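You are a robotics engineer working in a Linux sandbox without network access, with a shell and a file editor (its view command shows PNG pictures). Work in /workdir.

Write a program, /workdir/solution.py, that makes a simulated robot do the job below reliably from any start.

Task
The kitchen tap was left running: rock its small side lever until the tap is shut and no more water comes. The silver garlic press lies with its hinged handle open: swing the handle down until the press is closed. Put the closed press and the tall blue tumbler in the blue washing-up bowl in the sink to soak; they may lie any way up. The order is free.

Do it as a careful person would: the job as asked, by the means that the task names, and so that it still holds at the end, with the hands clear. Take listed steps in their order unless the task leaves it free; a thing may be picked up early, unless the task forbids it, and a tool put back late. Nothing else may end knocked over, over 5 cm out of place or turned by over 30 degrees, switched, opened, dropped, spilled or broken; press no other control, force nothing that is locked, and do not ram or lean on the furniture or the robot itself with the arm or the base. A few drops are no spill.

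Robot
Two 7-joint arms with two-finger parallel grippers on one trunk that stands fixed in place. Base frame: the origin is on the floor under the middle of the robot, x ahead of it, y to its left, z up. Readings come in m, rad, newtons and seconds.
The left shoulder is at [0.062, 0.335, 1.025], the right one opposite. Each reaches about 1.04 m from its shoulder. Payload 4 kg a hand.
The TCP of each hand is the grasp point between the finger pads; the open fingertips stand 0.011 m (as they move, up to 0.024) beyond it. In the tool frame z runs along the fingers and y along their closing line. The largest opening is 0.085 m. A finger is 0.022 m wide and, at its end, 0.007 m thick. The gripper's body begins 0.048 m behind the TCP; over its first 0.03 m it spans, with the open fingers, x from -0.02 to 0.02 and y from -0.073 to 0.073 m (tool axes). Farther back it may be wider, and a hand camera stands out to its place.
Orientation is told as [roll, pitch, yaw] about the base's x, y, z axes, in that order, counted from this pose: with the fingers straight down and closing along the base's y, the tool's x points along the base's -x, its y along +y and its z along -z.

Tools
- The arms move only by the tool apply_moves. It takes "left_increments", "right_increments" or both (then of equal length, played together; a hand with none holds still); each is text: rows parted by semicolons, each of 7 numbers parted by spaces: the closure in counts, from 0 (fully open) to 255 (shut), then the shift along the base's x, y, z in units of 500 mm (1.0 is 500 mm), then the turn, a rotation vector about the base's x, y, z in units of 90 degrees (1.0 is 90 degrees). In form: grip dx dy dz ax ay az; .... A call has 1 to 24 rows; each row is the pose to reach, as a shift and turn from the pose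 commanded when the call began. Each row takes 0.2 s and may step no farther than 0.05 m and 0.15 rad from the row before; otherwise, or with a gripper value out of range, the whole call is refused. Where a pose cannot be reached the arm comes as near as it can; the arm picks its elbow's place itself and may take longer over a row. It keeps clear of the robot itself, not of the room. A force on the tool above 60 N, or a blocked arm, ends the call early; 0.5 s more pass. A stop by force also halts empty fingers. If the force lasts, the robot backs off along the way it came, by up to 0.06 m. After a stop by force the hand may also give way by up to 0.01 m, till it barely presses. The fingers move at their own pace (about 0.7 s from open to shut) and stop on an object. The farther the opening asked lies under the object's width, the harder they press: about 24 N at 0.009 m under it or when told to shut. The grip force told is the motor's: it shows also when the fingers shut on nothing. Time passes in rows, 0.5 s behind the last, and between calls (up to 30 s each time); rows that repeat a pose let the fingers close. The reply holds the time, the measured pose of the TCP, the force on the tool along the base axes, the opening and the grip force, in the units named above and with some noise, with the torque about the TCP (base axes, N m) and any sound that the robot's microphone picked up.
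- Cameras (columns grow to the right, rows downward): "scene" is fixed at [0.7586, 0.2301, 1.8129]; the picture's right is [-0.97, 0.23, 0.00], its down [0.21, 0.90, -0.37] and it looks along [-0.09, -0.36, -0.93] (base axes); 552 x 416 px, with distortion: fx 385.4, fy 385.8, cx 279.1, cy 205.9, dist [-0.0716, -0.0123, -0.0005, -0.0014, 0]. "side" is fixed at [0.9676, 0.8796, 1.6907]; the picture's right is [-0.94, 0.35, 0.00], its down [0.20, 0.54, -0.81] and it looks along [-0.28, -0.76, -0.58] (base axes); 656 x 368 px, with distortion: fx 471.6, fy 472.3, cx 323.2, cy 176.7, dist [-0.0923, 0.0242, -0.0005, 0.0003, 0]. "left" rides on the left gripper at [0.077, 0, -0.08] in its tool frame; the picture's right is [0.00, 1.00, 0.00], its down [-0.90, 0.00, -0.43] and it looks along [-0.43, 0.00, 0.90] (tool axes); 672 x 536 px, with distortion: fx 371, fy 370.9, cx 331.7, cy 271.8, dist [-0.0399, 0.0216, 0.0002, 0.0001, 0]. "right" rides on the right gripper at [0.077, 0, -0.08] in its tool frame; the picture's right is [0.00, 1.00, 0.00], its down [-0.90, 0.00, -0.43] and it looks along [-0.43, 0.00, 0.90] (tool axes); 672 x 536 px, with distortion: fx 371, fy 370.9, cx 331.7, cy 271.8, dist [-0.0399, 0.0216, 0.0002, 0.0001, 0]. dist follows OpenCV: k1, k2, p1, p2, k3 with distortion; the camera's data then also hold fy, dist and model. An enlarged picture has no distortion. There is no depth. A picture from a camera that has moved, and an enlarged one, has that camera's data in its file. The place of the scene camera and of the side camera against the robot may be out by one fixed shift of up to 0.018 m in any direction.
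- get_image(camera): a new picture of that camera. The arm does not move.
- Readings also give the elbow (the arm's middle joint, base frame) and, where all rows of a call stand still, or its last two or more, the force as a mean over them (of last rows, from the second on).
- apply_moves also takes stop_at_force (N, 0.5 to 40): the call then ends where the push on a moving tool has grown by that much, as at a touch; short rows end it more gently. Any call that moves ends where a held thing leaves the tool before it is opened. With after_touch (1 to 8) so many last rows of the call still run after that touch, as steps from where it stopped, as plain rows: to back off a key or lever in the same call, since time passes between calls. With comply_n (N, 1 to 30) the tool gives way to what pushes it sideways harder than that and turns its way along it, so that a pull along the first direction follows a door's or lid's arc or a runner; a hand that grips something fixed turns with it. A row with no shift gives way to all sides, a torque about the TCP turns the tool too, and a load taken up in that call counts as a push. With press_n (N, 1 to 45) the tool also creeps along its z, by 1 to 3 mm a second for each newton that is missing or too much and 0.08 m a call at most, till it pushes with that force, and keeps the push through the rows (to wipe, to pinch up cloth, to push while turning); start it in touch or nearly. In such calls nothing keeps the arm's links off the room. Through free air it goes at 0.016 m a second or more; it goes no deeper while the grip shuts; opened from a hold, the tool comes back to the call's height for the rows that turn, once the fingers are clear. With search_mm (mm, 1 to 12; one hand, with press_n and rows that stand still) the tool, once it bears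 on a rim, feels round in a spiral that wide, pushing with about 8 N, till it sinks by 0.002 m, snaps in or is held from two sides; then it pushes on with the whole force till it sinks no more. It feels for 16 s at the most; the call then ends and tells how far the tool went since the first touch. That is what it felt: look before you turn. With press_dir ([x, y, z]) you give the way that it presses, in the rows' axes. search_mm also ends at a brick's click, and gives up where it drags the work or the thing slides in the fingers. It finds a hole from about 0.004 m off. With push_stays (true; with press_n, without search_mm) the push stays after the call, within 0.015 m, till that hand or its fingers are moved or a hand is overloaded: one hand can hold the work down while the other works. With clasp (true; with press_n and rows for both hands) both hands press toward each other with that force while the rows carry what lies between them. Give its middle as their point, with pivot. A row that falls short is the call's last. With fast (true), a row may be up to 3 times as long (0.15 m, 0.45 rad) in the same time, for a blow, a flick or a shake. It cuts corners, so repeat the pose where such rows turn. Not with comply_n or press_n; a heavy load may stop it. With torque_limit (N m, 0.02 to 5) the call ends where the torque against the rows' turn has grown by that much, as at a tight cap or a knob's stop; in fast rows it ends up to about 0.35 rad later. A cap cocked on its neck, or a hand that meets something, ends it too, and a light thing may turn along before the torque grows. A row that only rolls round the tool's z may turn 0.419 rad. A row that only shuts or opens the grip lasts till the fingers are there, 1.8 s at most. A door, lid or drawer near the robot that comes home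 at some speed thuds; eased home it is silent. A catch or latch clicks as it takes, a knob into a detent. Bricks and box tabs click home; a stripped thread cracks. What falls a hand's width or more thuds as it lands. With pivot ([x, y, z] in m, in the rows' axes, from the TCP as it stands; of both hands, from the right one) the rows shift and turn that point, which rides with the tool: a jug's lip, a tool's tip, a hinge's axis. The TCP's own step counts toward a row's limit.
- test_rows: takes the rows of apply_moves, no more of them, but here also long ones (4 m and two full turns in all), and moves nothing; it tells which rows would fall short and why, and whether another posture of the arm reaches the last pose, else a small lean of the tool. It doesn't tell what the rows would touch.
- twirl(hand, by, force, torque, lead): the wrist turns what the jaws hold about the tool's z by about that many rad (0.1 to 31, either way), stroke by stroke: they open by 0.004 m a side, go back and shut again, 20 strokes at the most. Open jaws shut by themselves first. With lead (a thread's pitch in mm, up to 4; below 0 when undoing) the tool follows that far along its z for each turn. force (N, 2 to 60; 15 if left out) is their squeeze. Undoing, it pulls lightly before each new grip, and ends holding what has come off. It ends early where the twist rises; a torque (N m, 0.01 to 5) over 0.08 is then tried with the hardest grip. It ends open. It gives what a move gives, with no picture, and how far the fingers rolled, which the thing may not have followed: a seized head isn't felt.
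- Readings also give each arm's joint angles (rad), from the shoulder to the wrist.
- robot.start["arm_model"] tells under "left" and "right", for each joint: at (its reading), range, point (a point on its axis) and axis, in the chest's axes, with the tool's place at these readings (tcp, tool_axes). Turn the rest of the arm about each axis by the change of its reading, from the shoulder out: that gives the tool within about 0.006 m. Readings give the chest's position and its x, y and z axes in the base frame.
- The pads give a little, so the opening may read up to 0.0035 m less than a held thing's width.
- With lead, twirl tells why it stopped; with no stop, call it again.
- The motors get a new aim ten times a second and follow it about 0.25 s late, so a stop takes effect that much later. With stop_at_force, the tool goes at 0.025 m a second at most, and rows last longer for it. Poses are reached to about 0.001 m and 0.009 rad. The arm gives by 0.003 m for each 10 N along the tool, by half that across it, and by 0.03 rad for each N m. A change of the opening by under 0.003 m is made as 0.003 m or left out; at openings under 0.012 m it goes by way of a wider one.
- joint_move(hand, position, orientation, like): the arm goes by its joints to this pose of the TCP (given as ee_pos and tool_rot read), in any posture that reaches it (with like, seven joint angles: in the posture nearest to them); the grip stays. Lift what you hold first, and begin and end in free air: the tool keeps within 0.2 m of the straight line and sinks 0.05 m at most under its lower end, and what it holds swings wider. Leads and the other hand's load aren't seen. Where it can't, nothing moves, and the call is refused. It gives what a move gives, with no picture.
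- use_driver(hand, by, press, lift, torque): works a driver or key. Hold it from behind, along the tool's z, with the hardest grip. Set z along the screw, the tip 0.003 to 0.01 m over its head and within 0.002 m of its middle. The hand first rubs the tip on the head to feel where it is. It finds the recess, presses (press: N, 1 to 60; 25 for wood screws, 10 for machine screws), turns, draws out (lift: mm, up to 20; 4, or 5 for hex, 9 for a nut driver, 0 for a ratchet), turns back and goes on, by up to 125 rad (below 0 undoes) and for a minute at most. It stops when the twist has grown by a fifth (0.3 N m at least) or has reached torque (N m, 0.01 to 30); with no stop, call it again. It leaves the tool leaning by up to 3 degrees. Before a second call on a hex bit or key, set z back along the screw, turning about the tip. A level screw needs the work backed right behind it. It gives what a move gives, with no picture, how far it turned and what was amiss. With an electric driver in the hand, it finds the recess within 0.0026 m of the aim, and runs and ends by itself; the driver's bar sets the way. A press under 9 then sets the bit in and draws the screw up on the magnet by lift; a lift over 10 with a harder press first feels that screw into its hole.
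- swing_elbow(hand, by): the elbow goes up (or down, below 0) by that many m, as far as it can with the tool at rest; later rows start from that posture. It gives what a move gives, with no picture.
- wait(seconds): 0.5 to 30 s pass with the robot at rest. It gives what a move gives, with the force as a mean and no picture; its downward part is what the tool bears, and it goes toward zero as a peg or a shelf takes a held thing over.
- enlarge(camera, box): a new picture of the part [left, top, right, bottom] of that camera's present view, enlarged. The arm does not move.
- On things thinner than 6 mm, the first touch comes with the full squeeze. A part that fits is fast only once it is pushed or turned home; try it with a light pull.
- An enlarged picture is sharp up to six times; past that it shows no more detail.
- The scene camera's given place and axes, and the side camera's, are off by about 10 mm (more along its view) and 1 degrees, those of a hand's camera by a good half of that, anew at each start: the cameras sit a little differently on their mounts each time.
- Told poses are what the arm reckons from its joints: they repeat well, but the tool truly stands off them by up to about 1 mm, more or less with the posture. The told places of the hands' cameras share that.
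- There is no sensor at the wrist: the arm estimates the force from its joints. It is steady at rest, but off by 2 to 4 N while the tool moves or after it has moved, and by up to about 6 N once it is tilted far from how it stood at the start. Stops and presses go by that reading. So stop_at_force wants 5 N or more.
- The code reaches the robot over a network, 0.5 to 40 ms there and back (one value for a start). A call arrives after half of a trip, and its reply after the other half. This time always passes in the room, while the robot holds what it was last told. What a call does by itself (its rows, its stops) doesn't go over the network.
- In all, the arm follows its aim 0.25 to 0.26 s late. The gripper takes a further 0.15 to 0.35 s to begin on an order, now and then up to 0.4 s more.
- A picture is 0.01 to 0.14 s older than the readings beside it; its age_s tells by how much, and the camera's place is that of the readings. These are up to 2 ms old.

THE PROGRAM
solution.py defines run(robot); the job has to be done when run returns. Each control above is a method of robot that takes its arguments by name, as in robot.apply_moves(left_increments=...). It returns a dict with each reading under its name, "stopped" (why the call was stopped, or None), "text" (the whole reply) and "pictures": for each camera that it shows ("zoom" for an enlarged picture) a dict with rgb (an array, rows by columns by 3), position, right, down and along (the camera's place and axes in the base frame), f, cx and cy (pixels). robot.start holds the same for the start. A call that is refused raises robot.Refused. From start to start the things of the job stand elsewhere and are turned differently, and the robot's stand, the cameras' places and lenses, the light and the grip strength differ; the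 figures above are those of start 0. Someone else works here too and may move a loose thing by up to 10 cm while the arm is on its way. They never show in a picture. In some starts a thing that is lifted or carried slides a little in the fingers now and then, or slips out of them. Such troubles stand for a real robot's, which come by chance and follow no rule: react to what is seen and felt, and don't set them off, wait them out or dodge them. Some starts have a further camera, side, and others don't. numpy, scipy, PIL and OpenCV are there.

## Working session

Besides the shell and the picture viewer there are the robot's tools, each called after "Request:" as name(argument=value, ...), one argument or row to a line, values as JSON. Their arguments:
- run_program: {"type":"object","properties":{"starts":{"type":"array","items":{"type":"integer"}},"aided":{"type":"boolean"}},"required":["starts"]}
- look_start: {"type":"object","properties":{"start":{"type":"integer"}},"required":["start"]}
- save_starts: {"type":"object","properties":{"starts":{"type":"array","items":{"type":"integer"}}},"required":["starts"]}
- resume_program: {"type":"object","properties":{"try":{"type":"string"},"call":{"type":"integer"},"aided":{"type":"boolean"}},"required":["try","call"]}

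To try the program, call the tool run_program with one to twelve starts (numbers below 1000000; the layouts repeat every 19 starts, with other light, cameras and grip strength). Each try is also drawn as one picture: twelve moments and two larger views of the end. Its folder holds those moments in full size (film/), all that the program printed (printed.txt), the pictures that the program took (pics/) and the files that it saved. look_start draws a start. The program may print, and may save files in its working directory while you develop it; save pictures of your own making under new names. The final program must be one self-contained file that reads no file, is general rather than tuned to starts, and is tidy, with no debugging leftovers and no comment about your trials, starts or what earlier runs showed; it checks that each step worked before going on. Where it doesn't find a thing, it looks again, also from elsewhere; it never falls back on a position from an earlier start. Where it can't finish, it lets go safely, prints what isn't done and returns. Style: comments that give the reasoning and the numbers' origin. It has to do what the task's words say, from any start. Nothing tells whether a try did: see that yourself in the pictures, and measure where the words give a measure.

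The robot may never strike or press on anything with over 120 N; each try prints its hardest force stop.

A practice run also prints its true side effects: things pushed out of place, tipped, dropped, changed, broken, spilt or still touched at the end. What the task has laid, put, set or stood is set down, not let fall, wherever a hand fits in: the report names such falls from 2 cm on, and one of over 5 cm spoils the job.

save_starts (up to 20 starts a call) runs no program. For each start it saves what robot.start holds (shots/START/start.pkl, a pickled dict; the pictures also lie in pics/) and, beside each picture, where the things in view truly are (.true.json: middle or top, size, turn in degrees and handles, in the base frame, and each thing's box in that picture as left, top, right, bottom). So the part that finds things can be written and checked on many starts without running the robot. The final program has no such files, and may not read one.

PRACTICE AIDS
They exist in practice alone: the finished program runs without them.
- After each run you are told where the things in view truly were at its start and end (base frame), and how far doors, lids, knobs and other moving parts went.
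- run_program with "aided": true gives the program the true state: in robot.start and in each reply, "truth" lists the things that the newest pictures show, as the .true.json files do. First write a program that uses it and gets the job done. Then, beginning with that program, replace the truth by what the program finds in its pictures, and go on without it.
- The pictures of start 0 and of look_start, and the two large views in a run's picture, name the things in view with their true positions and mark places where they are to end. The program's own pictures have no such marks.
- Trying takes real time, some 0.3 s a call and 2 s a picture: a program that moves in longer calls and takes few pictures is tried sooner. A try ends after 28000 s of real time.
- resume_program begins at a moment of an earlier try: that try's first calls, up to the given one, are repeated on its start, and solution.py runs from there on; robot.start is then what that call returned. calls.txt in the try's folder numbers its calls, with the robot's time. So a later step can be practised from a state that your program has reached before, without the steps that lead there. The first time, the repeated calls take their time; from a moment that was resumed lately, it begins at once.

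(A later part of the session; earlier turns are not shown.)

```bash
cd /workdir && cat src/g_job.py
```

```text
# ---------------------------------------------------------------------------------------------------------
# The two loose things
# ---------------------------------------------------------------------------------------------------------
# Places to look from: the TCP in the kitchen frame, then the tool's heading and tilt in degrees. They are
# above the tumbler and the open press. Within a list they differ in direction, which the calibration needs.
RIGHT_STATIONS = [(-0.13, -0.12, 1.20, 0, 25), (-0.13, -0.04, 1.17, -45, 48), (0.06, -0.02, 1.22, 12, 42),
                  (-0.20, -0.16, 1.20, 25, 48), (-0.10, 0.02, 1.20, 10, 20)]
PRESS_STATIONS = RIGHT_STATIONS[:2] + [(-0.03, -0.16, 1.20, 0, -3), (-0.24, -0.16, 1.20, 15, 36), (-0.10, 0.02, 1.20, 10, 20)]
LEFT_STATIONS = [(-0.17, 0.50, 1.26, 0, 25), (-0.13, 0.33, 1.25, 35, 40), (-0.13, 0.55, 1.25, -45, 45),
                 (-0.16, 0.25, 1.26, -25, 35), (-0.16, 0.68, 1.26, 10, 30)]
TAP_STATIONS = [(0.15, -0.01, 1.11, 5, 46), (0.13, 0.02, 1.09, 10, 52), (0.10, -0.02, 1.17, 12, 44)]
BOWL_STATIONS = {"right": [(0.08, 0.12, 1.05, 20, 38), (0.04, 0.05, 1.12, 35, 42), (0.05, 0.22, 1.10, 0, 34),
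                           (0.0, 0.13, 1.08, 15, 50)],
                 "left": [(0.07, 0.20, 1.06, -20, 40), (0.04, 0.28, 1.14, -35, 44), (0.05, 0.12, 1.10, 0, 34),
                          (0.0, 0.2, 1.08, -15, 50)]}
# From these, the right hand sees the whole way along which the left one carries.
WATCH_STATIONS = [(-0.11, -0.07, 1.16, 62, 70), (-0.11, -0.03, 1.18, 55, 62)]

# `goal` gives the tool's pose for a pose of the thing; the hand comes to it by way of the offsets `stages`.
Approach = namedtuple("Approach", "goal stages")


class Thing:
    """What the press and the tumbler share: a hand to handle it, and a pose that is kept as last seen."""

    def __init__(self, hand, *watchers):
        self.hand, self.watchers, self.room = hand, watchers, hand.room
        self.pose = None
        self.held = None                        # its pose in the tool frame, while the hand holds it

    def note(self, pose):
        self.pose = pose
        self.room.loose[self.name] = self.balls(pose)

    def is_in_bowl(self):
        if self.pose is None:
            return False
        middle = self.middle(self.pose)
        return middle[2] < BOWL_RIM_Z and np.linalg.norm(middle[:2] - self.room.bowl) < BOWL_FLOOR_R

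    def pick(self, views, guesses):
        """The best fitted pose that two of the views bear out, or None. Each guess is a group of rough poses."""
        def best_fit(starts):
            poses = [self.fit(views, pose) for pose in starts if self.is_possible(pose)]
            return best_of(self.outline, [pose for pose in poses if pose is not None and self.is_possible(pose)], views)

        soft = [view.softened for view in views]
        rough = np.array([pose for pose in (best_of(self.outline, group, soft) for group in guesses) if self.is_possible(pose)])
        rough = list(ranked(self.outline, rough, soft)[:10]) if len(rough) else []
        pose = best_fit(rough + [refine(self.outline, soft, pose, 2 * self.spread(views, pose), 5, 60)[0] for pose in rough])
        if pose is None:
            return None
        pose = best_fit([pose] + [best_of(self.outline, group, views) for group in self.variants(pose)])
        if pose is None:
            return None
        # The true things agree by 0.55 or more, and mugs or the worktop's trim by up to 0.46. In the bowl
        # there are no such look-alikes, but glare on the water takes its toll.
        least = 0.4 if self.room.over_basin(self.middle(pose)) else 0.48
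        return pose if witnesses(self.outline, pose, views, least) > 1 else None

    def is_possible(self, pose):
        """The basin's edge can pass for a handle, but nothing lies in mid-air or under the worktop."""
        middle = self.middle(pose)
        return self.room.local(middle)[0] > WORKTOP[0] + 0.005 and self.room.over_basin(middle) == (middle[2] < SINK_Z)

    def in_tool(self, pose, position, axes):
        return self.moved(pose, Rotation.from_matrix(axes.T[None]), -position[None] @ axes)[0]

    def slipped(self, slips):
        """Its poses after each of these slips in the fingers: a shift and a rotation vector in the tool frame."""
        position, axes = self.hand.pose
        spin = Rotation.from_matrix(axes) * Rotation.from_rotvec(slips[:, 3:])
        return self.moved(self.held, spin, position + slips[:, :3] @ axes.T)

    def held_outline(self, slips, eye):
        return self.outline(self.slipped(slips), eye)

    def fit_slip(self, views, slip, spread):
        """The best slip within about `spread` of this one, with its merit and its mean agreement."""
        return refine(self.held_outline, views, slip, spread * np.array([1, 1, 1, 10, 10, 10]), rounds=6, batch=60)

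    def note_slip(self, slip):
        self.held = self.in_tool(self.slipped(slip[None])[0], *self.hand.pose)

    def look_in_hand(self):
        return [hand.look() for hand in (self.hand, *self.watchers)]

    def note_grip(self):
        """Note its place in the fingers, which have drawn it to their middle."""
        self.held = self.in_tool(self.pose, *self.hand.pose)
        self.note_slip(self.fit_slip(self.look_in_hand(), np.zeros(6), 0.001)[0])

    def note_release(self):
        """Note the pose in which it should come to rest from the hand's present place."""
        pose, self.held = self.slipped(np.zeros((1, 6)))[0], None
        self.note(self.settled(pose, self.bowl_floor if self.room.over_basin(self.middle(pose)) else WORKTOP_Z))

    def mishandled(self):
        """Forget what a slip or a fall may have changed."""

    def has_slid(self):
        """Look whether it has slid in the fingers, and if so note where to.

        From so close, wrong poses fit nearly as well as the right one. So another pose is only searched for
        once the noted one fails: that agrees by 0.58 or more while it is true, and by 0.5 at most after a slide.
        """
        views = self.look_in_hand()
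        before = self.fit_slip(views, np.zeros(6), 0.0003)[2]
        note('held', round(before, 2))  # DEV
        if before > 0.53:
            return False
        # Between two flat pads it can only turn about their closing line and slide square to that.
        down = np.r_[unit(-self.hand.axes[2] * [1, 0, 1]), 0, 0, 0]
        ways = np.array([down, np.r_[np.cross(down[:3], Y), 0, 0, 0], np.r_[0, 0, 0, Y]])
        slips = np.array([*itertools.product(np.arange(0, self.drop, 0.003), np.arange(-0.009, 0.01, 0.003),
                                             np.arange(-0.6, 0.61, 0.04))]) @ ways
        slip, _, mean = max((self.fit_slip(views, start, 0.001) for start in ranked(self.held_outline, slips, views)[:5]),
                            key=lambda fit: fit[2])
        note('SLID' if mean > max(before + 0.15, 0.55) else 'unsure', slip[:3] * 1000, slip[3:] / DEG, round(mean, 2))  # DEV
        if mean < max(before + 0.15, 0.55):
            return False
        self.note_slip(slip)
        return True

    def distance(self, pose, other):
        """How far any part of it lies apart in two poses."""
        return np.linalg.norm((self.balls(pose) - self.balls(other))[:, :3], axis=1).max()


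class Press(Thing):
    name, stations, worktop = "garlic press", PRESS_STATIONS, (WORKTOP[0], 0.12, WORKTOP[2], 0.25)
    width, opening = HANDLE_WIDTH, 0.045
    drop, play = 0.03, 0.012                    # slides after which the pads are off it, and off its lower handle
    lifts = (0.04, 0.14, 0.23)                  # carried lower, it could slide down and be dragged along
    leans = (0,)                                # it is set down on its feet
    bowl_floor = BOWL_FLOOR_Z
    felt_shut = False
    outline, spread, fit, guess, variants, balls, moved = map(staticmethod, (
        press_outline, press_spread, fit_press, guess_press, press_variants, press_balls, press_moved))

    def axis(self, pose):
        return press_axes(pose)[0]

    def middle(self, pose):
        return pose[:3] + 0.084 * self.axis(pose)

    def settled(self, pose, floor):
        """The pose in which it should come to rest when let go like this."""
        return np.r_[pose[:2], floor + PRESS_HINGE_Z, pose[3], 0, 0, 0]

    def is_possible(self, pose):
        # It is known to lie open at first; a closed one, a mere bar, has look-alikes in the worktop's trim.
        return super().is_possible(pose) and (self.pose is not None or pose[6] > 10 * DEG)

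    def note(self, pose):
        # The fitted angle can be out by several degrees, so only a plain gap counts against what was felt.
        self.felt_shut = self.felt_shut and pose[6] < 12 * DEG
        super().note(np.r_[pose[:6], 0] if self.felt_shut else pose)

    def mishandled(self):
        self.felt_shut = False

    def is_closed(self):
        return self.felt_shut or self.is_in_bowl() and self.pose[6] < 6 * DEG

    def approaches(self):
        """From above, astride both handles near the centre of mass. The bowl is best reached with a tilted tool."""
        def goal(pose, way, tilt, reach):
            lowest = fingertip(self.width) * np.cos(tilt) + FINGER_HALF_WIDTH * np.sin(tilt)
            # The fingertips stay 4 mm above what the press lies on.
            return pose[:3] + reach * level(pose[3]) + (0.004 - PRESS_HINGE_Z + lowest) * Z, tool(pose[3] + way, tilt)

        ways = sorted((0, np.pi), key=lambda way: -np.cos(self.pose[3] + way - self.room.heading))
        for reach, tilt, way in itertools.product((0.075, 0.062, 0.095), np.array([25, 18, 32, 10, 3]) * DEG, ways):
            yield Approach(partial(goal, way=way, tilt=tilt, reach=reach), np.outer((0.11, 0.06, 0.03, 0.0), Z))


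class Tumbler(Thing):
    name, stations, worktop = "tumbler", LEFT_STATIONS, (WORKTOP[0], 0.02, -0.05, 0.85)
    width, opening = 2 * TUMBLER_MIDDLE_R, FULL_OPENING
    drop, play = 0.09, 1.0                      # it can be carried on however far it has slid
    lifts = (0.015, 0.06, 0.14, 0.23)           # carried low, it stands on the worktop again if it slides
    leans = (27, 33, 20, 0, -20, -27)           # it is round, so the tool may lean sideways when laying it down
    bowl_floor = BOWL_FLOOR_Z + 0.025           # it comes to rest on the press
    outline, spread, fit, guess, variants, balls, moved, axis = map(staticmethod, (
        tumbler_outline, tumbler_spread, fit_tumbler, guess_tumbler, tumbler_variants, tumbler_balls, tumbler_moved, tumbler_axis))

    def middle(self, pose):
        return pose[:3]

    def settled(self, pose, floor):
        if pose[4] < 45 * DEG:
            return np.r_[pose[:2], floor + TUMBLER_HEIGHT / 2, 0, 0]
        return np.r_[pose[:2], max(pose[2], floor + TUMBLER_MIDDLE_R), pose[3], 88.3 * DEG]

    def approaches(self):
        """By its middle and square to its axis, so that it can be laid down: upright, it tips over in the water."""
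        def goal(pose, heading, tilt):
            return pose[:3], tool(heading, tilt)

        headings = self.room.heading + np.array([-67, -75, -60, -52, -83, -45, -37, -90, -30]) * DEG
        # Reach allowing, the hand comes down so far away that it misses even a tumbler that has been moved toward it.
        for far, heading in itertools.product((0.16, 0.13, 0.10), headings):
            stages = np.outer((far, *np.linspace(far, 0, 6)), -tool(heading, 82 * DEG)[:, 2])
            stages[0] += 0.14 * Z
            yield Approach(partial(goal, heading=heading, tilt=82 * DEG), stages)


# ---------------------------------------------------------------------------------------------------------
# The job
# ---------------------------------------------------------------------------------------------------------
ATTEMPTS = 8


class Job:
    def __init__(self, robot):
        self.robot = robot
        self.room = Room(np.zeros(3))
        self.left, self.right = Hand(robot, "left", self.room), Hand(robot, "right", self.room)
        # The ends of the held tumbler are out of its own hand's sight, so the other hand watches it too.
        self.press, self.tumbler = Press(self.right), Tumbler(self.left, self.right)

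    # -- Looking -------------------------------------------------------------------------------------------
    def visit(self, hand, station):
        x, y, z, heading, tilt = station
        return hand.travel(self.room.point(x, y, z), tool(self.room.heading + heading * DEG, tilt * DEG))

    def look_round(self, hand, stations):
        """A view from each of these stations that the hand can reach."""
        return (hand.look() for station in stations if self.visit(hand, station))

    def locate_kitchen(self):
        """The kitchen frame to a few centimetres, which is enough to move about above everything."""
        fixed = [name for name in ("scene", "side") if name in self.robot.start["pictures"]]
        fits = [find_sink(View(self.robot.start["pictures"][name])) for name in fixed]
        for hand in (self.right, self.left, None):
            mean, pose = max(fits, key=lambda fit: fit[0])
            if mean > 0.64:                     # a frame that has slipped by the plate's width reaches 0.63
                self.room.set_pose(pose)
                return
            if hand is None:
                raise Unfinished("the sink was not found")
            hand.glide(hand.position + 0.05 * Z, turn(-25 * DEG * Y) @ hand.axes)
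            fits = [find_sink(View(self.robot.get_image(camera=name)["pictures"][name])) for name in fixed]
            fits.append(find_sink(hand.look()))

    def calibrate_hand(self, hand, stations, area):
        """Find the mount of this hand's camera. Returns the views that were taken for it."""
        views = []
        for view in self.look_round(hand, stations):
            views.append(view)
            mount = calibrate([hand.first_view] + views, self.room.area(area)) if len(views) >= 3 else None
            if mount is not None:
                hand.mount = mount
                for taken in views:
                    taken.remount(mount)
                return views
        raise Unfinished(f"the {hand.name} hand's camera could not be calibrated")

    def survey(self):
        self.locate_kitchen()
        self.left.travel(*self.left.rest_pose())
        views = self.calibrate_hand(self.right, RIGHT_STATIONS, (WORKTOP[0], 0.15, WORKTOP[2], 0.3))
        starts = [pose for _, pose in map(find_sink, views) if pose is not None] + [self.room.pose]
        pose, _, mean = max((refine(sink_outline, views, start, (0.004, 0.004, 0.008)) for start in starts), key=lambda fit: fit[1])
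        note('frame', self.room.pose, pose, round(mean, 2))  # DEV
        if mean < 0.6:
            raise Unfinished("the sink's edges were not found from close by")
        self.room.set_pose(pose)
        if not self.see_bowl(views) and not self.see_bowl(list(self.look_round(self.right, BOWL_STATIONS["right"]))):
            raise Unfinished("the bowl was not found")
< truncated lines 272-308 >
...ND', thing.name, pose)  # DEV
                    return thing.note(pose)
        raise Unfinished(f"the {thing.name} was not found")

    def home_in(self, thing, approach):
        """Come in by stages and follow the thing by what the camera shows at each.

        Tells whether the hand now stands at the goal, with the thing where it was just seen. If it doesn't,
        it has gone back the way it came.
        """
        hand, trail = thing.hand, []

        def reach(stage):
            position, axes = approach.goal(thing.pose)
            return hand.is_at(position + stage, axes, 0.002) or not hand.glide(position + stage, axes, stop_at_force=TOUCH)

        position, axes = approach.goal(thing.pose)
        if not hand.travel(position + approach.stages[0], axes):
            return False
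        for stage in approach.stages:
            trail.append(hand.pose)
            pose = thing.fit([hand.look()], thing.pose) if reach(stage) else None
            if pose is None:
                break
            shift = thing.distance(pose, thing.pose)
            thing.note(pose)
            if shift > 0.02 or not reach(stage):        # one view errs by less than that: it has been moved
                break
        else:
            return True
        for pose in trail[:0:-1]:
            hand.glide(*pose, step=0.015)
        return False

    # -- The tap -------------------------------------------------------------------------------------------
    def shut_tap(self):
        """Press the lever down with the shut fingertips. A grip would drag it up again as the arm gives way."""
        hand, room = self.right, self.room
        axes = tool(room.heading + 5 * DEG, 48 * DEG)           # passes between the tap's column and the soap

        def on_lever(angle):
            # The fingertips' far edge rests on the rod, three quarters of the way out.
            along = lever_direction(angle)
            contact = TAP_PIVOT + 0.06 * along + LEVER_RADIUS * np.array([along[2], 0, -along[0]])
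            return room.point(*contact) + axes @ (FINGER_HALF_WIDTH, 0, -fingertip(0.0)), axes

        hand.set_opening(0.0)
        for view in self.look_round(hand, TAP_STATIONS[:1] + TAP_STATIONS * 2):
            angle, stream = find_lever([view], room), stream_strength(view, room)
            note('stream', stream)  # DEV
            if angle is None or stream is None:
                continue
            if angle < 4 * DEG and stream < 0.35:               # running water gives 0.6 or more
                return
            # From 10 degrees short of the lever to 12 past its stop, where the force ends the stroke.
            stroke = [on_lever(a) for a in np.arange(angle + 10 * DEG, -12 * DEG, -2 * DEG)]
            start, station = stroke[0][0], hand.pose
            if not (hand.glide(start - 0.04 * axes[:, 2], axes) or hand.glide(start, stop_at_force=10)):
                hand.play(stroke[1:], stop_at_force=10)
                hand.glide(start, step=0.015)
            hand.glide(start - 0.04 * axes[:, 2], step=0.02)
            hand.glide(*station)
        raise Unfinished("the water does not stop")

    # -- Closing the press ---------------------------------------------------------------------------------
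    def closing_stroke(self):
        """A function that gives the tool's poses for swinging the handle shut, with the tool where it has room."""
        hand, press = self.right, self.press

        def on_handle(pose, angle, axes):
            """The tool's pose with the shut fingertips, 22 by 14 mm, on the handle's back."""
            _, _, _, upper, back = press_axes(np.r_[pose[:6], angle])
            # A steep handle is pushed near its end, or the end would meet the gripper's body.
            contact = pose[:3] + np.interp(angle, (65 * DEG, 85 * DEG), (0.125, 0.16)) * upper + PRESS_TOP * back
            edge = np.clip(-2 * back @ axes, -1, 1) * (FINGER_HALF_WIDTH, 0.007, 0)
            return contact - axes @ (edge + fingertip(0.0) * Z), axes

        def stroke(pose, heading, tilt):
            # From 12 degrees short of the handle to 5 past shut, where the force ends the stroke.
            angles = np.linspace(pose[6] + 12 * DEG, -5 * DEG, 24)
            return [on_handle(pose, angle, tool(pose[3] + heading, tilt * DEG)) for angle in angles]

        def gap(option):
            poses = stroke(press.pose, *option)
            way_in = [(poses[0][0] + up * Z, poses[0][1]) for up in (0.06, 0.06, 0.0)]
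            return min(hand.clearance(way_in, 0.0), hand.clearance(poses[::3], 0.0, ignore=[press.name]), 0.012)

        # Best is a tool that leans only in the handle's own plane, and so can't push the press sideways.
        in_plane = [(heading, tilt) for tilt in (0, 15, -10, 28) for heading in (0, np.pi)]
        any_way = [(self.room.heading - press.pose[3] + heading * DEG, tilt)
                   for tilt in (10, 20, 30) for heading in (0, -30, 30, -60, 60, -90, 90)]
        best = max(in_plane + any_way, key=gap)
        note('close option', best, gap(best))  # DEV
        if gap(best) < 0.002:
            raise Unfinished("there is no room to reach the press's handle")
        return partial(stroke, heading=best[0], tilt=best[1])

    def close_press(self):
        """Swing the handle down with the shut fingertips until it bears on the other one, then look at it."""
        hand, press, stroke = self.right, self.press, self.closing_stroke()
        hand.set_opening(0.0)
        if self.home_in(press, Approach(lambda pose: stroke(pose)[0], np.outer((0.06, 0.03, 0.0), Z))):
            poses = stroke(press.pose)
            stopped = hand.play(poses, stop_at_force=TOUCH + 2)
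            # The stroke ends 11 mm below the back of the shut handle; 4 mm above that back would be 2 degrees.
            press.felt_shut = bool(stopped) and hand.position[2] < poses[-1][0][2] + 0.015
            note('FELT', press.felt_shut, round(hand.position[2] - poses[-1][0][2], 4))  # DEV
            press.note(np.r_[press.pose[:6], 0])
            self.withdraw(hand, Z)
        self.locate(press)

    # -- Bringing a thing to the bowl ----------------------------------------------------------------------
    def withdraw(self, hand, back):
        """Draw the hand back the way it came in, then up out of the sink."""
        hand.glide(hand.position + 0.09 * back, step=0.015)
        if hand.position[2] < SINK_Z + 0.06:
            hand.glide(np.r_[hand.position[:2], SINK_Z + 0.06])

    def bowl_poses(self, thing, held):
        """Poses of the tool that lay the thing in the middle of the bowl: level and easy to reach first."""
        along, middle, load = thing.axis(held), thing.middle(held), thing.balls(held)
        tilt = np.arctan(along[2] / along[0])
        outward = heading_of(self.room.bowl - thing.hand.shoulder[:2])
        # Sloping by 20 degrees, it still comes to rest with its middle only 3 cm above where it will lie.
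        for slope in np.array([0, 7, -7, 14, -14, 20, -20]) * DEG:
            options = [turn(lean * DEG * level(heading)) @ tool(heading, tilt + slope)
                       for heading in outward + np.arange(0, 360, 15) * DEG for lean in thing.leans]
            options.sort(key=lambda axes: np.linalg.norm(axes[:, 2] - tool(outward, 28 * DEG)[:, 2]))
            for axes in options[:4 * len(thing.leans)]:
                cloud = placed(load, np.zeros(3), axes)
                yield np.r_[self.room.bowl - (axes @ middle)[:2], thing.bowl_floor - (cloud[:, 2] - cloud[:, 3]).min()], axes

    def plan_carry(self, thing, held, start, lifts):
        """A clear way from the tool's pose `start` to above the bowl, and the pose in the bowl; or None."""
        hand, room, load = thing.hand, self.room, thing.balls(held)
        ignore = [other.name for other in (self.press, self.tumbler) if other is thing or other.is_in_bowl()]
        # The bowl is at the end of the arm's reach, so the way down into it slants outward.
        entry = Z - 0.2 * level(heading_of(room.bowl - hand.shoulder[:2]))
        targets = list(itertools.islice((
            (position, axes) for position, axes in self.bowl_poses(thing, held)
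            if hand.clearance([(position + up * entry, axes) for up in (0.12, 0.06, 0.01)], thing.opening, load, ignore) > 0.005), 4))
        cloud = placed(load, *start)
        for lift, (position, axes) in itertools.product(lifts, targets):
            z = start[0][2] + SINK_Z + lift - (cloud[:, 2] - cloud[:, 3]).min()
            first, over, last = np.r_[start[0][:2], z], position + (z - position[2]) * entry, (position + 0.12 * entry, axes)
            # Best is to cross the basin's edge in front of the bowl, where there is no gap to fall into.
            here, there = room.local(first)[1], room.local(over)[1]
            fronts = [room.point(-0.075, np.clip(here, there - near, there + near), z) for near in (0.05, 0.15)]
            # It keeps its way up until it is over the bowl, and only swings round meanwhile.
            spin = heading_of(axes[:, 2]) - heading_of(start[1][:, 2])
            swung = [turn(angle * Z) @ start[1] for angle in (spin, 0.3 * spin, 0.0, -0.45, 0.45, -0.7)]
            routes = [[(first, start[1]), (front, early), (over, lean)] for front in fronts for lean in swung for early in (lean, start[1])]
            direct = [[(first, start[1]), (over, lean)] for lean in swung]
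            for stops in [[start]] * int(np.linalg.norm((start[0] - over)[:2]) < 0.04) + direct if room.over_basin(first, 0.04) else routes + direct:
                way = stops[:1] + [pose for a, b in zip(stops, stops[1:] + [last]) for pose in swing(a, b)]
                if hand.clearance(way, thing.width, load, ignore) > 0.007:
                    return way, (position, axes)
        return None

    def choose_approach(self, thing):
        """The first of the thing's approaches that is clear and leaves a way on to the bowl."""
        for lift, approach in itertools.product(thing.lifts, thing.approaches()):
            position, axes = approach.goal(thing.pose)
            way_in = [(position + stage + 0.004 * Z, axes) for stage in (approach.stages[0], *approach.stages)]
            if (thing.hand.clearance(way_in, thing.opening, ignore=[thing.name]) > 0.003
                    and self.plan_carry(thing, thing.in_tool(thing.pose, position, axes), (position, axes), [lift])):
                return approach
        raise Unfinished(f"there is no clear way to take the {thing.name} to the bowl")

    def carry(self, thing):
        """Carry the held thing down into the bowl. Tells whether it rests there, with the grip still sound."""
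        hand, room, gripped, lifts = thing.hand, self.room, thing.held, thing.lifts
        for _ in range(ATTEMPTS):
            spoilt = thing.distance(thing.held, gripped) > thing.play or abs(hand.opening - thing.width) > 0.006
            if hand.is_empty() or spoilt and not room.over_basin(hand.position, 0.02):
                break
            plan = self.plan_carry(thing, thing.held, hand.pose, lifts)
            if plan is None:
                break
            way, (position, axes) = plan
            for pose in way:
                # Tipping the tool takes the wrist close to straight, where only a move by the joints is safe.
                # That is done over the bowl. Elsewhere a thing that has slid could catch, so it is watched.
                tipping = pose[1][2] @ hand.axes[2] < np.cos(3 * DEG)
                stopped = hand.follow([pose]) if tipping else hand.glide(*pose, stop_at_force=TOUCH)
                if hand.is_empty() or not tipping and thing.has_slid():
                    break
                if stopped:                     # by something unforeseen, so the next way is a higher one
                    lifts = lifts[1:] or lifts
                    break
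            else:
                bowl = room.bowl
                self.see_bowl(thing.look_in_hand())
                if np.linalg.norm(room.bowl - bowl) > 0.008:
                    continue
                hand.glide(position - (thing.bowl_floor - BOWL_FLOOR_Z + 0.015) * Z, step=0.01, stop_at_force=TOUCH)
                note('set down', hand.position - position)  # DEV
                # A touch far above the floor is the bowl's wall, not a place to let go.
                if hand.position[2] < position[2] + 0.03:
                    return not hand.is_empty()
                hand.glide(*way[-1], step=0.015)
                thing.has_slid()
        return False

    def bring(self, thing):
        """One attempt to take the thing and lay it in the bowl. It ends with the thing's pose seen anew."""
        hand, room, approach = thing.hand, self.room, self.choose_approach(thing)
        for watcher in thing.watchers:
            any(self.visit(watcher, station) for station in WATCH_STATIONS)
        hand.set_opening(thing.opening)
        if self.home_in(thing, approach):
            hand.set_opening(0.0)
            if abs(hand.opening - thing.width) < 0.005:
                thing.note_grip()
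                if not self.carry(thing):
                    thing.mishandled()
                    self.lower(thing)
                thing.note_release()
            hand.set_opening(thing.opening)
            self.withdraw(hand, -hand.axes[:, 2] if room.over_basin(hand.position) else unit(approach.stages[-2]))
        self.locate(thing)

    def lower(self, thing):
        """Lower what the hand still holds until it touches, wherever that is: it must not be let fall."""
        hand = thing.hand
        if not hand.is_empty():
            floor = BASIN_Z if self.room.over_basin(hand.position) else WORKTOP_Z
            hand.glide(np.r_[hand.position[:2], floor], step=0.01, stop_at_force=TOUCH)

    def put_in_bowl(self, thing):
        self.locate(thing)
        for _ in range(ATTEMPTS):
            if thing is self.press and not thing.is_closed():
                self.close_press()
            elif thing.is_in_bowl():
                return
            else:
                self.bring(thing)
        raise Unfinished("the attempts are used up")

    def attempt(self, step, failure):
        """Carry out a step and park both hands. Tells whether the step worked, and prints what isn't done."""
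        try:
            step()
            return True
        except Unfinished as reason:
            print(f"Not done: {failure}, because {reason}.")
            return False
        finally:
            for hand in (self.left, self.right):
                hand.travel(*hand.rest_pose())


def run(robot):
    job = Job(robot)
    if job.attempt(job.survey, "the whole job"):
        job.attempt(job.shut_tap, "shutting the tap")
        job.attempt(partial(job.put_in_bowl, job.press), "closing the garlic press and putting it in the bowl")
        job.attempt(partial(job.put_in_bowl, job.tumbler), "putting the tumbler in the bowl")
    dev_end(job)  # DEV
```

```bash
cd /workdir && sed -n 268,312p src/g_job.py
```

```text
            raise Unfinished("the sink's edges were not found from close by")
        self.room.set_pose(pose)
        if not self.see_bowl(views) and not self.see_bowl(list(self.look_round(self.right, BOWL_STATIONS["right"]))):
            raise Unfinished("the bowl was not found")
        self.right.travel(*self.right.rest_pose())
        self.calibrate_hand(self.left, LEFT_STATIONS, (WORKTOP[0], 0.0, -0.1, 0.9))
        try:
            self.locate(self.tumbler)           # so that the press is not carried into it
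        except Unfinished:
            pass                                # it is searched for again when its turn comes

    def see_bowl(self, views):
        """Note where the bowl is, if these views show it."""
        bowl = find_bowl(views, self.room.area((BASIN[1] / 2 - 0.03, BASIN[1] / 2 + 0.03, 0.11, BASIN[3] - 0.11)))
        note('bowl', bowl)  # DEV
        if bowl is not None:
            self.room.bowl = bowl
        return bowl is not None

    def locate(self, thing):
        """Look from one station after the other, until the views agree on the thing's pose.

        The worktop and the bowl are searched in turn, twice over, beginning where the thing is expected.
        """
        hand, room, hint = thing.hand, self.room, thing.pose
        in_sink = hint is not None and room.over_basin(thing.middle(hint))
        # Two cameras can both lie in the press's own plane, where it shows no angle; three can't.
        # The second round is less strict, and opens the fingers to see what they have hidden.
        for (enough, opening), in_sink in itertools.product(((3, 0.0), (2, FULL_OPENING)), (in_sink, not in_sink)):
            hand.set_opening(opening)
            views, guesses = [], [] if hint is None else [hint[None]]
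            for view in self.look_round(hand, BOWL_STATIONS[hand.name] if in_sink else thing.stations):
                views.append(view)
                if in_sink:
                    self.see_bowl(views)
                    guesses += thing.guess(view, np.repeat(room.bowl, 2) + [-0.05, 0.05, -0.05, 0.05], thing.bowl_floor)
                else:
                    guesses += thing.guess(view, room.area(thing.worktop), WORKTOP_Z)
                pose = thing.pick(views, guesses) if len(views) >= enough else None
                if pose is not None:
                    note('FOUND', thing.name, pose)  # DEV
                    return thing.note(pose)
        raise Unfinished(f"the {thing.name} was not found")

    def home_in(self, thing, approach):
```

```bash
cd /workdir && cat src/a_head.py src/f_motion.py
```

```text
"""Shut the kitchen tap, close the garlic press, and put the press and the tumbler in the washing-up bowl.

Outline
  1. The start pictures tell roughly where the sink is. Each hand camera then calibrates its own mount on
     the speckled worktop, and the edges of the sink fix the kitchen's place to about a millimetre.
  2. Every thing is found by laying a model of its outline over the edges in the pictures.
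  3. The tap comes first, so that nothing has to pass through running water; then the press, because the
     tall tumbler would stand in the gripper's way in the bowl; then the tumbler.
  4. Loose things may be moved or may slip. So each approach is made in stages with a look at each, every
     contact is made under a force stop, and a step that has gone wrong starts again from a fresh search.

Lengths are in metres, angles in radians and forces in newtons.
"""
import copy
import itertools
from collections import namedtuple
from functools import cached_property, partial

import cv2
import numpy as np
from scipy.optimize import least_squares
from scipy.spatial.transform import Rotation

np.set_printoptions(precision=4, suppress=True, linewidth=200)  # DEV
def note(*a): print(*a)  # DEV
X, Y, Z = np.eye(3)
DEG = np.pi / 180

# ---------------------------------------------------------------------------------------------------------
# The kitchen and the things in it, as measured in calibrated hand-camera pictures.
# The kitchen frame has its origin on the floor under the near right corner of the sink's basin; x runs
# toward the wall, y along the worktop to the left. Where that frame lies is found anew in every run.
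# ---------------------------------------------------------------------------------------------------------
WORKTOP_Z = 0.903
SINK_Z = 0.906                                  # the steel plate round the basin
BASIN_Z = 0.733
BASIN = (0.0, 0.294, 0.0, 0.463)                # x from, x to, y from, y to
PLATE = (-0.037, 0.373, -0.077, 1.07)
WORKTOP = (-0.161, 0.42, -0.323, 1.6)
TAP_PIVOT = np.array([0.338, 0.006, 0.938])     # the lever turns about the kitchen's y through this point
LEVER_LENGTH, LEVER_RADIUS = 0.078, 0.008       # the length is taken square to the pivot's axis
LEVER_SPLAY = -0.245                            # the rod also leans to the right, by this much per length
LEVER_SHUT = 31.5 * DEG                         # its slope when shut; it opens upward, by 40 degrees at most
NOZZLE = np.array([0.236, 0.185, 1.112])

BOWL_RIM_Z, BOWL_FLOOR_Z = 0.864, 0.738
BOWL_RIM_R, BOWL_MOUTH_R, BOWL_FLOOR_R = 0.139, 0.131, 0.100
TUMBLER_HEIGHT, TUMBLER_RIM_R, TUMBLER_MIDDLE_R, TUMBLER_FOOT_R = 0.200, 0.035, 0.032, 0.029

# The press in its own frame: origin at the hinge, x along the lower handle, z up when it lies on its feet.
PRESS_LENGTH = 0.173
PRESS_HINGE_Z = 0.021                           # above what it lies on
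PRESS_TOP = 0.012                               # the back of the upper handle, from the line through the hinge
PRESS_LOWER_Z = 0.011                           # the middle of the lower handle, likewise
PRESS_POST = 0.004                              # the post round the hinge reaches this far up, ahead and behind
PRESS_CUP_X, PRESS_CUP_Z, PRESS_CUP_R = 0.024, 0.0135, 0.018
HANDLE_WIDTH, HANDLE_THICKNESS = 0.017, 0.008


class Unfinished(Exception):
    """A step can't be completed; the message says why."""


# ---------------------------------------------------------------------------------------------------------
# Geometry
# ---------------------------------------------------------------------------------------------------------
def unit(v):
    return v / np.maximum(np.linalg.norm(v, axis=-1, keepdims=True), 1e-9)


def dot(a, b):
    return (a * b).sum(-1, keepdims=True)


def turn(rotvec):
    """The matrix of a rotation vector."""
    return cv2.Rodrigues(np.asarray(rotvec, float))[0]


def rotvec(matrix):
    return Rotation.from_matrix(matrix).as_rotvec()


def level(heading):
    """The level unit vector (or vectors) with this heading."""
    return np.stack([np.cos(heading), np.sin(heading), np.zeros_like(heading)], -1)


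def heading_of(v):
    return np.arctan2(v[1], v[0])


def spaced(a, b, gap):
    """Points from a to b, at most `gap` apart."""
    a, b = np.asarray(a, float), np.asarray(b, float)
    return np.linspace(a, b, int(np.ceil(np.linalg.norm(b - a) / gap)) + 1)


def balls(a, b, radius):
    """A rod as overlapping balls, rows of (x, y, z, radius)."""
    centres = spaced(a, b, radius * 0.8)
    return np.c_[centres, np.full(len(centres), radius)]


def placed(cloud, position, axes):
    """Balls given in a frame of their own, in the base frame."""
    return np.c_[position + cloud[:, :3] @ axes.T, cloud[:, 3]]


def tool(heading, tilt, twist=0.0):
    """Tool axes with the fingers swung by `tilt` from straight down toward `heading`, and twisted about themselves.

    Untwisted they close level, and the hand camera is on the far side: the last joint is then in mid-range.
    """
    return turn(heading * Z) @ turn(-tilt * Y) @ np.diag([1.0, -1.0, -1.0]) @ turn(twist * Z)


def tool_angles(axes):
    """The heading, tilt and twist of these tool axes."""
    return np.array([heading_of(axes[:, 2]), np.arccos(-axes[2, 2]), np.arctan2(-axes[2, 1], axes[2, 0])])


# ---------------------------------------------------------------------------------------------------------
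# The room
# ---------------------------------------------------------------------------------------------------------
# What the arms keep off, as boxes (x from, x to, y from, y to, z from, z to) in the kitchen frame.
FURNITURE = np.array([
    (*WORKTOP[:2], WORKTOP[2], PLATE[2], 0, WORKTOP_Z),             # worktop right of the sink
    (WORKTOP[0], PLATE[0], *WORKTOP[2:], 0, WORKTOP_Z),             # worktop in front of it
    (PLATE[0], BASIN[0], PLATE[2], WORKTOP[3], 0, SINK_Z),          # the plate round the basin, on four sides
    (BASIN[1], WORKTOP[1], PLATE[2], WORKTOP[3], 0, SINK_Z),
    (*PLATE[:2], PLATE[2], BASIN[2], 0, SINK_Z),
    (*PLATE[:2], BASIN[3], WORKTOP[3], 0, SINK_Z),
    (*BASIN, 0, BASIN_Z),
    (0.40, 1.0, -1.0, 2.0, 0, 2.5),                                 # wall
    (-0.22, 0.5, -1.2, -0.452, 0, 2.0),                             # fridge
    (-0.157, 0.033, -0.452, -0.370, 0.985, 1.5),                    # tea towel hanging on it
    (0.091, 0.263, -0.322, -0.140, 0, 0.975),                       # basket
    (0.112, 0.245, -0.322, -0.143, 0, 1.03),                        # sponge and paste in it
    (0.230, 0.286, -0.133, -0.077, 0, 1.06),                        # hand soap
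    (0.208, 0.276, -0.120, -0.090, 1.05, 1.125),                    # its pump
    (0.270, 0.42, -0.322, -0.110, 0, 1.40),                         # dish soap and brushes
    (0.318, 0.358, 0.036, 0.078, 0, 1.20),                          # the tap's column,
    (0.285, 0.345, 0.060, 0.130, 1.09, 1.21),                       # its spout with the rag on it,
    (0.250, 0.310, 0.105, 0.175, 1.09, 1.21),
    (0.216, 0.270, 0.150, 0.205, 1.108, 1.20),                      # and its nozzle
    (0.025, 0.34, 0.530, 0.650, 0, 1.0),                            # mugs
    (0.020, 0.33, 0.670, 1.6, 0, 1.02),                             # rack and dishes
])


class Room:
    """Where the kitchen and the bowl are, and which loose things stand in the way."""

    def __init__(self, pose):
        self.set_pose(pose)
        self.bowl = None
        self.loose = {}

    def set_pose(self, pose):
        self.pose = pose
        self.origin, self.heading, self.axes = np.r_[pose[:2], 0], pose[2], turn(pose[2] * Z)

    def point(self, x, y, z):
        """A point of the kitchen frame, in the base frame."""
        return self.origin + self.axes @ (x, y, z)

    def local(self, points):
        return (points - self.origin) @ self.axes

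    def area(self, box):
        """The base frame's rectangle round a rectangle of the kitchen frame."""
        corners = np.array([self.point(x, y, 0) for x in box[:2] for y in box[2:]])
        return corners[:, 0].min(), corners[:, 0].max(), corners[:, 1].min(), corners[:, 1].max()

    def over_basin(self, point, margin=0.0):
        x, y, _ = self.local(point)
        return bool(BASIN[0] - margin < x < BASIN[1] + margin and BASIN[2] - margin < y < BASIN[3] + margin)

    def clearance(self, cloud, ignore=()):
        """The least gap between these balls and the room; `ignore` names loose things that may be touched."""
        centres, radii = cloud[:, :3], cloud[:, 3]
        local = self.local(centres)[:, None]
        outside = np.maximum(np.maximum(FURNITURE[:, 0::2] - local, local - FURNITURE[:, 1::2]), 0)
        gaps = [np.linalg.norm(outside, axis=2).min(1)]
        for name, thing in self.loose.items():
            if name not in ignore:
                gaps.append((np.linalg.norm(centres[:, None] - thing[:, :3], axis=2) - thing[:, 3]).min(1))
        if self.bowl is not None:
            # The bowl's wall is a straight stroke in the plane of radius and height, 8 mm thick at the rim.
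            foot, rim = np.array([BOWL_FLOOR_R + 0.004, BOWL_FLOOR_Z]), np.array([BOWL_MOUTH_R + 0.004, BOWL_RIM_Z - 0.003])
            offset = np.c_[np.linalg.norm(centres[:, :2] - self.bowl, axis=1), centres[:, 2]] - foot
            share = np.clip(offset @ (rim - foot) / np.sum((rim - foot) ** 2), 0, 1)
            gaps.append(np.linalg.norm(offset - share[:, None] * (rim - foot), axis=1) - 0.004)
        return (np.min(gaps, 0) - radii).min()


# ---------------------------------------------------------------------------------------------------------
# The arms
# ---------------------------------------------------------------------------------------------------------
TOUCH = 7                                       # the arm's force reading wanders by up to 4 N while it moves
FULL_OPENING = 0.085
FINGER_HALF_WIDTH = 0.011
NOTHING = np.zeros((0, 4))
TOLD_ZERO = np.diag([-1.0, 1.0, -1.0])          # the tool's axes when roll, pitch and yaw read zero


def fingertip(opening):
    """How far the fingertips stand beyond the TCP: they swing forward as the fingers shut."""
    return 0.024 - 0.013 * (opening / FULL_OPENING) ** 2


def gripper_balls(opening):
    """The gripper in the tool frame. The pads are true to size; the rest has a few millimetres to spare."""
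    half, tip = opening / 2, fingertip(opening)
    parts = [balls((0, 0, -0.092), (0, 0, -0.15), 0.046),                       # palm
             balls((0.055, 0, -0.105), (0.082, 0, -0.092), 0.028),              # hand camera
             balls((0.06, -0.03, -0.17), (0.06, 0.03, -0.17), 0.03)]            # block on the wrist
    for side in (1, -1):
        for x in (-0.007, 0.007):
            parts.append(balls((x, side * (half + 0.004), tip - 0.004), (x, side * (half + 0.006), tip - 0.03), 0.0045))
        parts.append(balls((0, side * (half + 0.013), tip - 0.045), (0, side * (0.036 + 0.5 * half), -0.066), 0.019))
    return np.vstack(parts)


def finger_clouds(opening):
    """Corners of the pads, the finger links and the knuckles in the tool frame: what blocks the hand camera."""
    half, tip = opening / 2, fingertip(opening)
    sections = [[(half, tip), (half + 0.013, tip), (half, tip - 0.04), (half + 0.018, tip - 0.04)],
                [(half, tip - 0.035), (half + 0.03, tip - 0.035), (half, -0.06), (0.05 + 0.6 * half, -0.055)]]
    return [np.array([(x, side * y, z) for y, z in section for x in (-0.014, 0.014)])
            for side in (1, -1) for section in sections]


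class Hand:
    """One arm with its gripper and camera."""

    def __init__(self, robot, name, room):
        self.robot, self.name, self.room = robot, name, room
        self.model = robot.start["arm_model"][name]
        self.chest = np.array(robot.start["chest position"])
        self.limits = np.array(self.model["range"])
        self.mount = np.zeros(6)
        self.grip = 0
        self.read(robot.start)
        self.first_view = self.view(robot.start["pictures"][name])
        points, axes, tcp, self.stretched_axes = self.kinematics(np.zeros(7))
        self.shoulder = np.r_[points[0, :2], points[1, 2]]
        self.upper_arm, self.forearm, self.wrist_to_tcp = np.diff([*points[[1, 3, 5], 2], tcp[2]])
        self.senses = np.sign(axes.sum(1))      # stretched upright, each joint's axis is plus or minus y or z

    def read(self, reply):
        self.position = np.array(reply[self.name + "_ee_pos"])
        self.axes = Rotation.from_euler("xyz", reply[self.name + "_tool_rot"]).as_matrix() @ TOLD_ZERO
        self.joints = np.array(reply[self.name + "_joint angles"])
        self.opening = reply[self.name + "_gripper_width"]
        self.force = np.array(reply[self.name + "_force"])  # DEV
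        note('   t %.1f' % reply['t'], self.name, self.position, 'w %.4f' % self.opening, self.force.round(0), self.joints.round(1), 'STOP ' + reply['stopped'][:90] if reply['stopped'] else '', *[l for l in reply.get('text', '').split('\n') if 'sound' in l.lower() or 'heard' in l.lower()])  # DEV
        return reply["stopped"]

    @property
    def pose(self):
        return self.position, self.axes

    def view(self, picture):
        """A picture of this hand's camera, taken at the present pose."""
        return View(picture, self.mount, [self.position + cloud @ self.axes.T for cloud in finger_clouds(self.opening)])

    def look(self):
        reply = self.robot.get_image(camera=self.name)
        dev_look(self, reply)  # DEV
        return self.view(reply["pictures"][self.name])

    # -- Planning ------------------------------------------------------------------------------------------
    def kinematics(self, joints):
        """Points and axes of the joints, then the TCP and the tool's axes."""
        rotation, shift, points, axes = np.eye(3), self.chest, [], []
        for axis, point, angle in zip(self.model["axis"], self.model["point"], joints - self.model["at"]):
            points.append(rotation @ point + shift)
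            axes.append(rotation @ axis)
            joint = turn(np.multiply(axis, angle))
            rotation, shift = rotation @ joint, shift + rotation @ (point - joint @ point)
        return (np.array(points), np.array(axes), rotation @ self.model["tcp"] + shift,
                rotation @ np.transpose(self.model["tool_axes"]))

    def solve(self, position, axes):
        """The joint angles with the elbow straight up, or None if the pose is out of comfortable reach."""
        reach = position - self.wrist_to_tcp * axes[:, 2] - self.shoulder
        length, a, b = np.linalg.norm(reach), self.upper_arm, self.forearm
        if not 0.3 < length < a + b - 0.012:
            return None
        elbow = np.arccos((length ** 2 - a * a - b * b) / (2 * a * b))
        lift = np.arccos(reach[2] / length) - np.arctan2(b * np.sin(elbow), a + b * np.cos(elbow))
        wrist = (turn(heading_of(reach) * Z) @ turn((lift + elbow) * Y)).T @ axes @ self.stretched_axes.T
        bend = np.arccos(np.clip(wrist[2, 2], -1, 1))
        joints = self.senses * [heading_of(reach), lift, 0, elbow, heading_of(wrist[:, 2]), bend,
                                np.arctan2(wrist[2, 1], -wrist[2, 0])]
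        # Near a straight wrist the robot's own solver throws the elbow about, so that is left out too.
        if bend < 0.25 or abs(joints[4]) > 2.3 or (np.abs(joints - self.limits.mean(1)) > np.ptp(self.limits, axis=1) / 2 - 0.1).any():
            return None
        return joints

    def body(self, joints, opening, load):
        """The arm and its load as balls, with a centimetre or two to spare for an elbow that the robot places itself."""
        points, _, position, axes = self.kinematics(joints)
        return np.vstack([placed(np.vstack([gripper_balls(opening), load]), position, axes),
                          balls(position - 0.16 * axes[:, 2], points[5], 0.052), [(*points[5], 0.075)],
                          balls(points[5], points[3], 0.06), [(*points[3], 0.085)]])

    def gap(self, way, opening, load=NOTHING, ignore=()):
        """The least gap to the room while the joints go from each of these sets of angles to the next.

        The first set is where the arm stands anyway, and is not held against the way.
        """
        least = 1.0
        for a, b in zip(way, way[1:]):
            for joints in spaced(a, b, 0.06)[1:]:
                least = min(least, self.room.clearance(self.body(joints, opening, load), ignore))
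                if least <= 0:
                    return least
        return least

    def clearance(self, poses, opening, load=NOTHING, ignore=()):
        """The same for poses that lie close together; -1 if one is out of reach or needs another posture."""
        way = [self.solve(*pose) for pose in poses]
        if any(joints is None for joints in way) or np.abs(np.diff(way, axis=0)).max() > 1.2:
            return -1.0
        return self.gap(way, opening, load, ignore)

    def routes(self, position, axes):
        """The clear ways to this pose, straight or over raised places, each as poses to go by."""
        def raised(place, lean):
            tries = ((place + up * Z - back * unit((place - self.shoulder) * [1, 1, 0]), lean)
                     for up, back in ((0.12, 0.0), (0.12, 0.06), (0.07, 0.12), (0.12, 0.2)))
            return next((pose for pose in tries if self.solve(*pose) is not None), (place, lean))

        goal, rest = (position, axes), self.rest_pose()
        first, last = raised(*self.pose), raised(*goal)
        for poses in ([goal], [first, goal], [last, goal], [first, last, goal], [rest, goal], [first, rest, last, goal]):
            way = [self.solve(*pose) for pose in poses]
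            if all(joints is not None for joints in way) and self.gap([self.joints] + way, self.opening) > 0.004:
                yield poses

    def rest_pose(self):
        """High in front of the own shoulder: clear of the worktop, the fridge and the other arm's work."""
        return np.array([0.43, 0.42 if self.name == "left" else -0.33, 1.24]), tool(0.0, 20 * DEG)

    # -- Moving --------------------------------------------------------------------------------------------
    def move(self, control, **arguments):
        """Call one of the robot's controls. Returns why it stopped early or was refused, or None."""
        try:
            return self.read(control(**arguments))
        except self.robot.Refused as refusal:
            note('refused', refusal)  # DEV
            return f"refused: {refusal}"

    def follow(self, poses):
        """Go by the joints from pose to pose, which keeps the elbow up. Returns why it stopped early, or None."""
        for position, axes in poses:
            orientation = Rotation.from_matrix(axes @ TOLD_ZERO).as_euler("xyz")
            stopped = self.move(self.robot.joint_move, hand=self.name, position=position.tolist(),
                                orientation=orientation.tolist(), like=self.solve(position, axes).tolist())
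            if stopped:
                return stopped
        return None

    def travel(self, position, axes):
        """Go through free air to this pose. Tells whether the hand is there."""
        if not self.is_at(position, axes):
            if self.room.clearance(self.body(self.joints, self.opening, NOTHING)) < 0.005:
                self.glide(self.position + 0.05 * Z, stop_at_force=TOUCH)       # no route begins this close to things
            for poses in self.routes(position, axes):
                if not (self.follow(poses) or "").startswith("refused"):
                    break
        note('TRAVEL FAILED', position) if not self.is_at(position, axes) else 0  # DEV
        return self.is_at(position, axes)

    def is_at(self, position, axes, tolerance=0.004):
        return np.linalg.norm(self.position - position) < tolerance and np.linalg.norm(rotvec(self.axes @ axes.T)) < 0.04

    def play(self, poses, **options):
        """Play poses as rows, 0.2 s each. Returns why the robot stopped early, or None."""
        for first in range(0, len(poses), 24):
            rows = "; ".join("%d %.5f %.5f %.5f %.5f %.5f %.5f" % (
                self.grip, *((position - self.position) / 0.5), *(rotvec(axes @ self.axes.T) / (90 * DEG)))
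                for position, axes in poses[first:first + 24])
            stopped = self.move(self.robot.apply_moves, **{self.name + "_increments": rows}, **options)
            if stopped:
                return stopped
        return None

    def glide(self, position, axes=None, step=0.03, **options):
        """Go in a straight line, `step` per row."""
        return self.play(between(self.pose, (position, self.axes if axes is None else axes), step), **options)

    def is_empty(self):
        """For a shut grip: whether the fingers have met."""
        return self.opening < 0.004

    def set_opening(self, opening):
        self.grip = int(round(255 * (1 - opening / FULL_OPENING)))
        self.play([self.pose] * 2)


def between(start, end, step=0.03, angle=0.12):
    """Poses on the straight way from one pose to another, without the first."""
    shift, spin = end[0] - start[0], rotvec(end[1] @ start[1].T)
    count = int(np.ceil(max(np.linalg.norm(shift) / step, np.linalg.norm(spin) / angle, 1)))
    return [(start[0] + shift * k / count, turn(spin * k / count) @ start[1]) for k in range(1, count + 1)]


def swing(start, end):
    """The same in long steps and by the tool's angles. The tilt leads, which keeps the wrist bent and in reach."""
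    a, b = (np.r_[position, tool_angles(axes)] for position, axes in (start, end))
    count = int(np.ceil(max(np.linalg.norm((b - a)[:3]) / 0.12, np.abs(b - a)[3:].max() / 0.45, 1)))
    lag = 1 + abs(b[4] - a[4])
    rows = [a + (b - a) * (k / count) ** np.array([1, 1, 1, lag, 1, 1]) for k in range(1, count + 1)]
    return [(row[:3], tool(*row[3:])) for row in rows]
```

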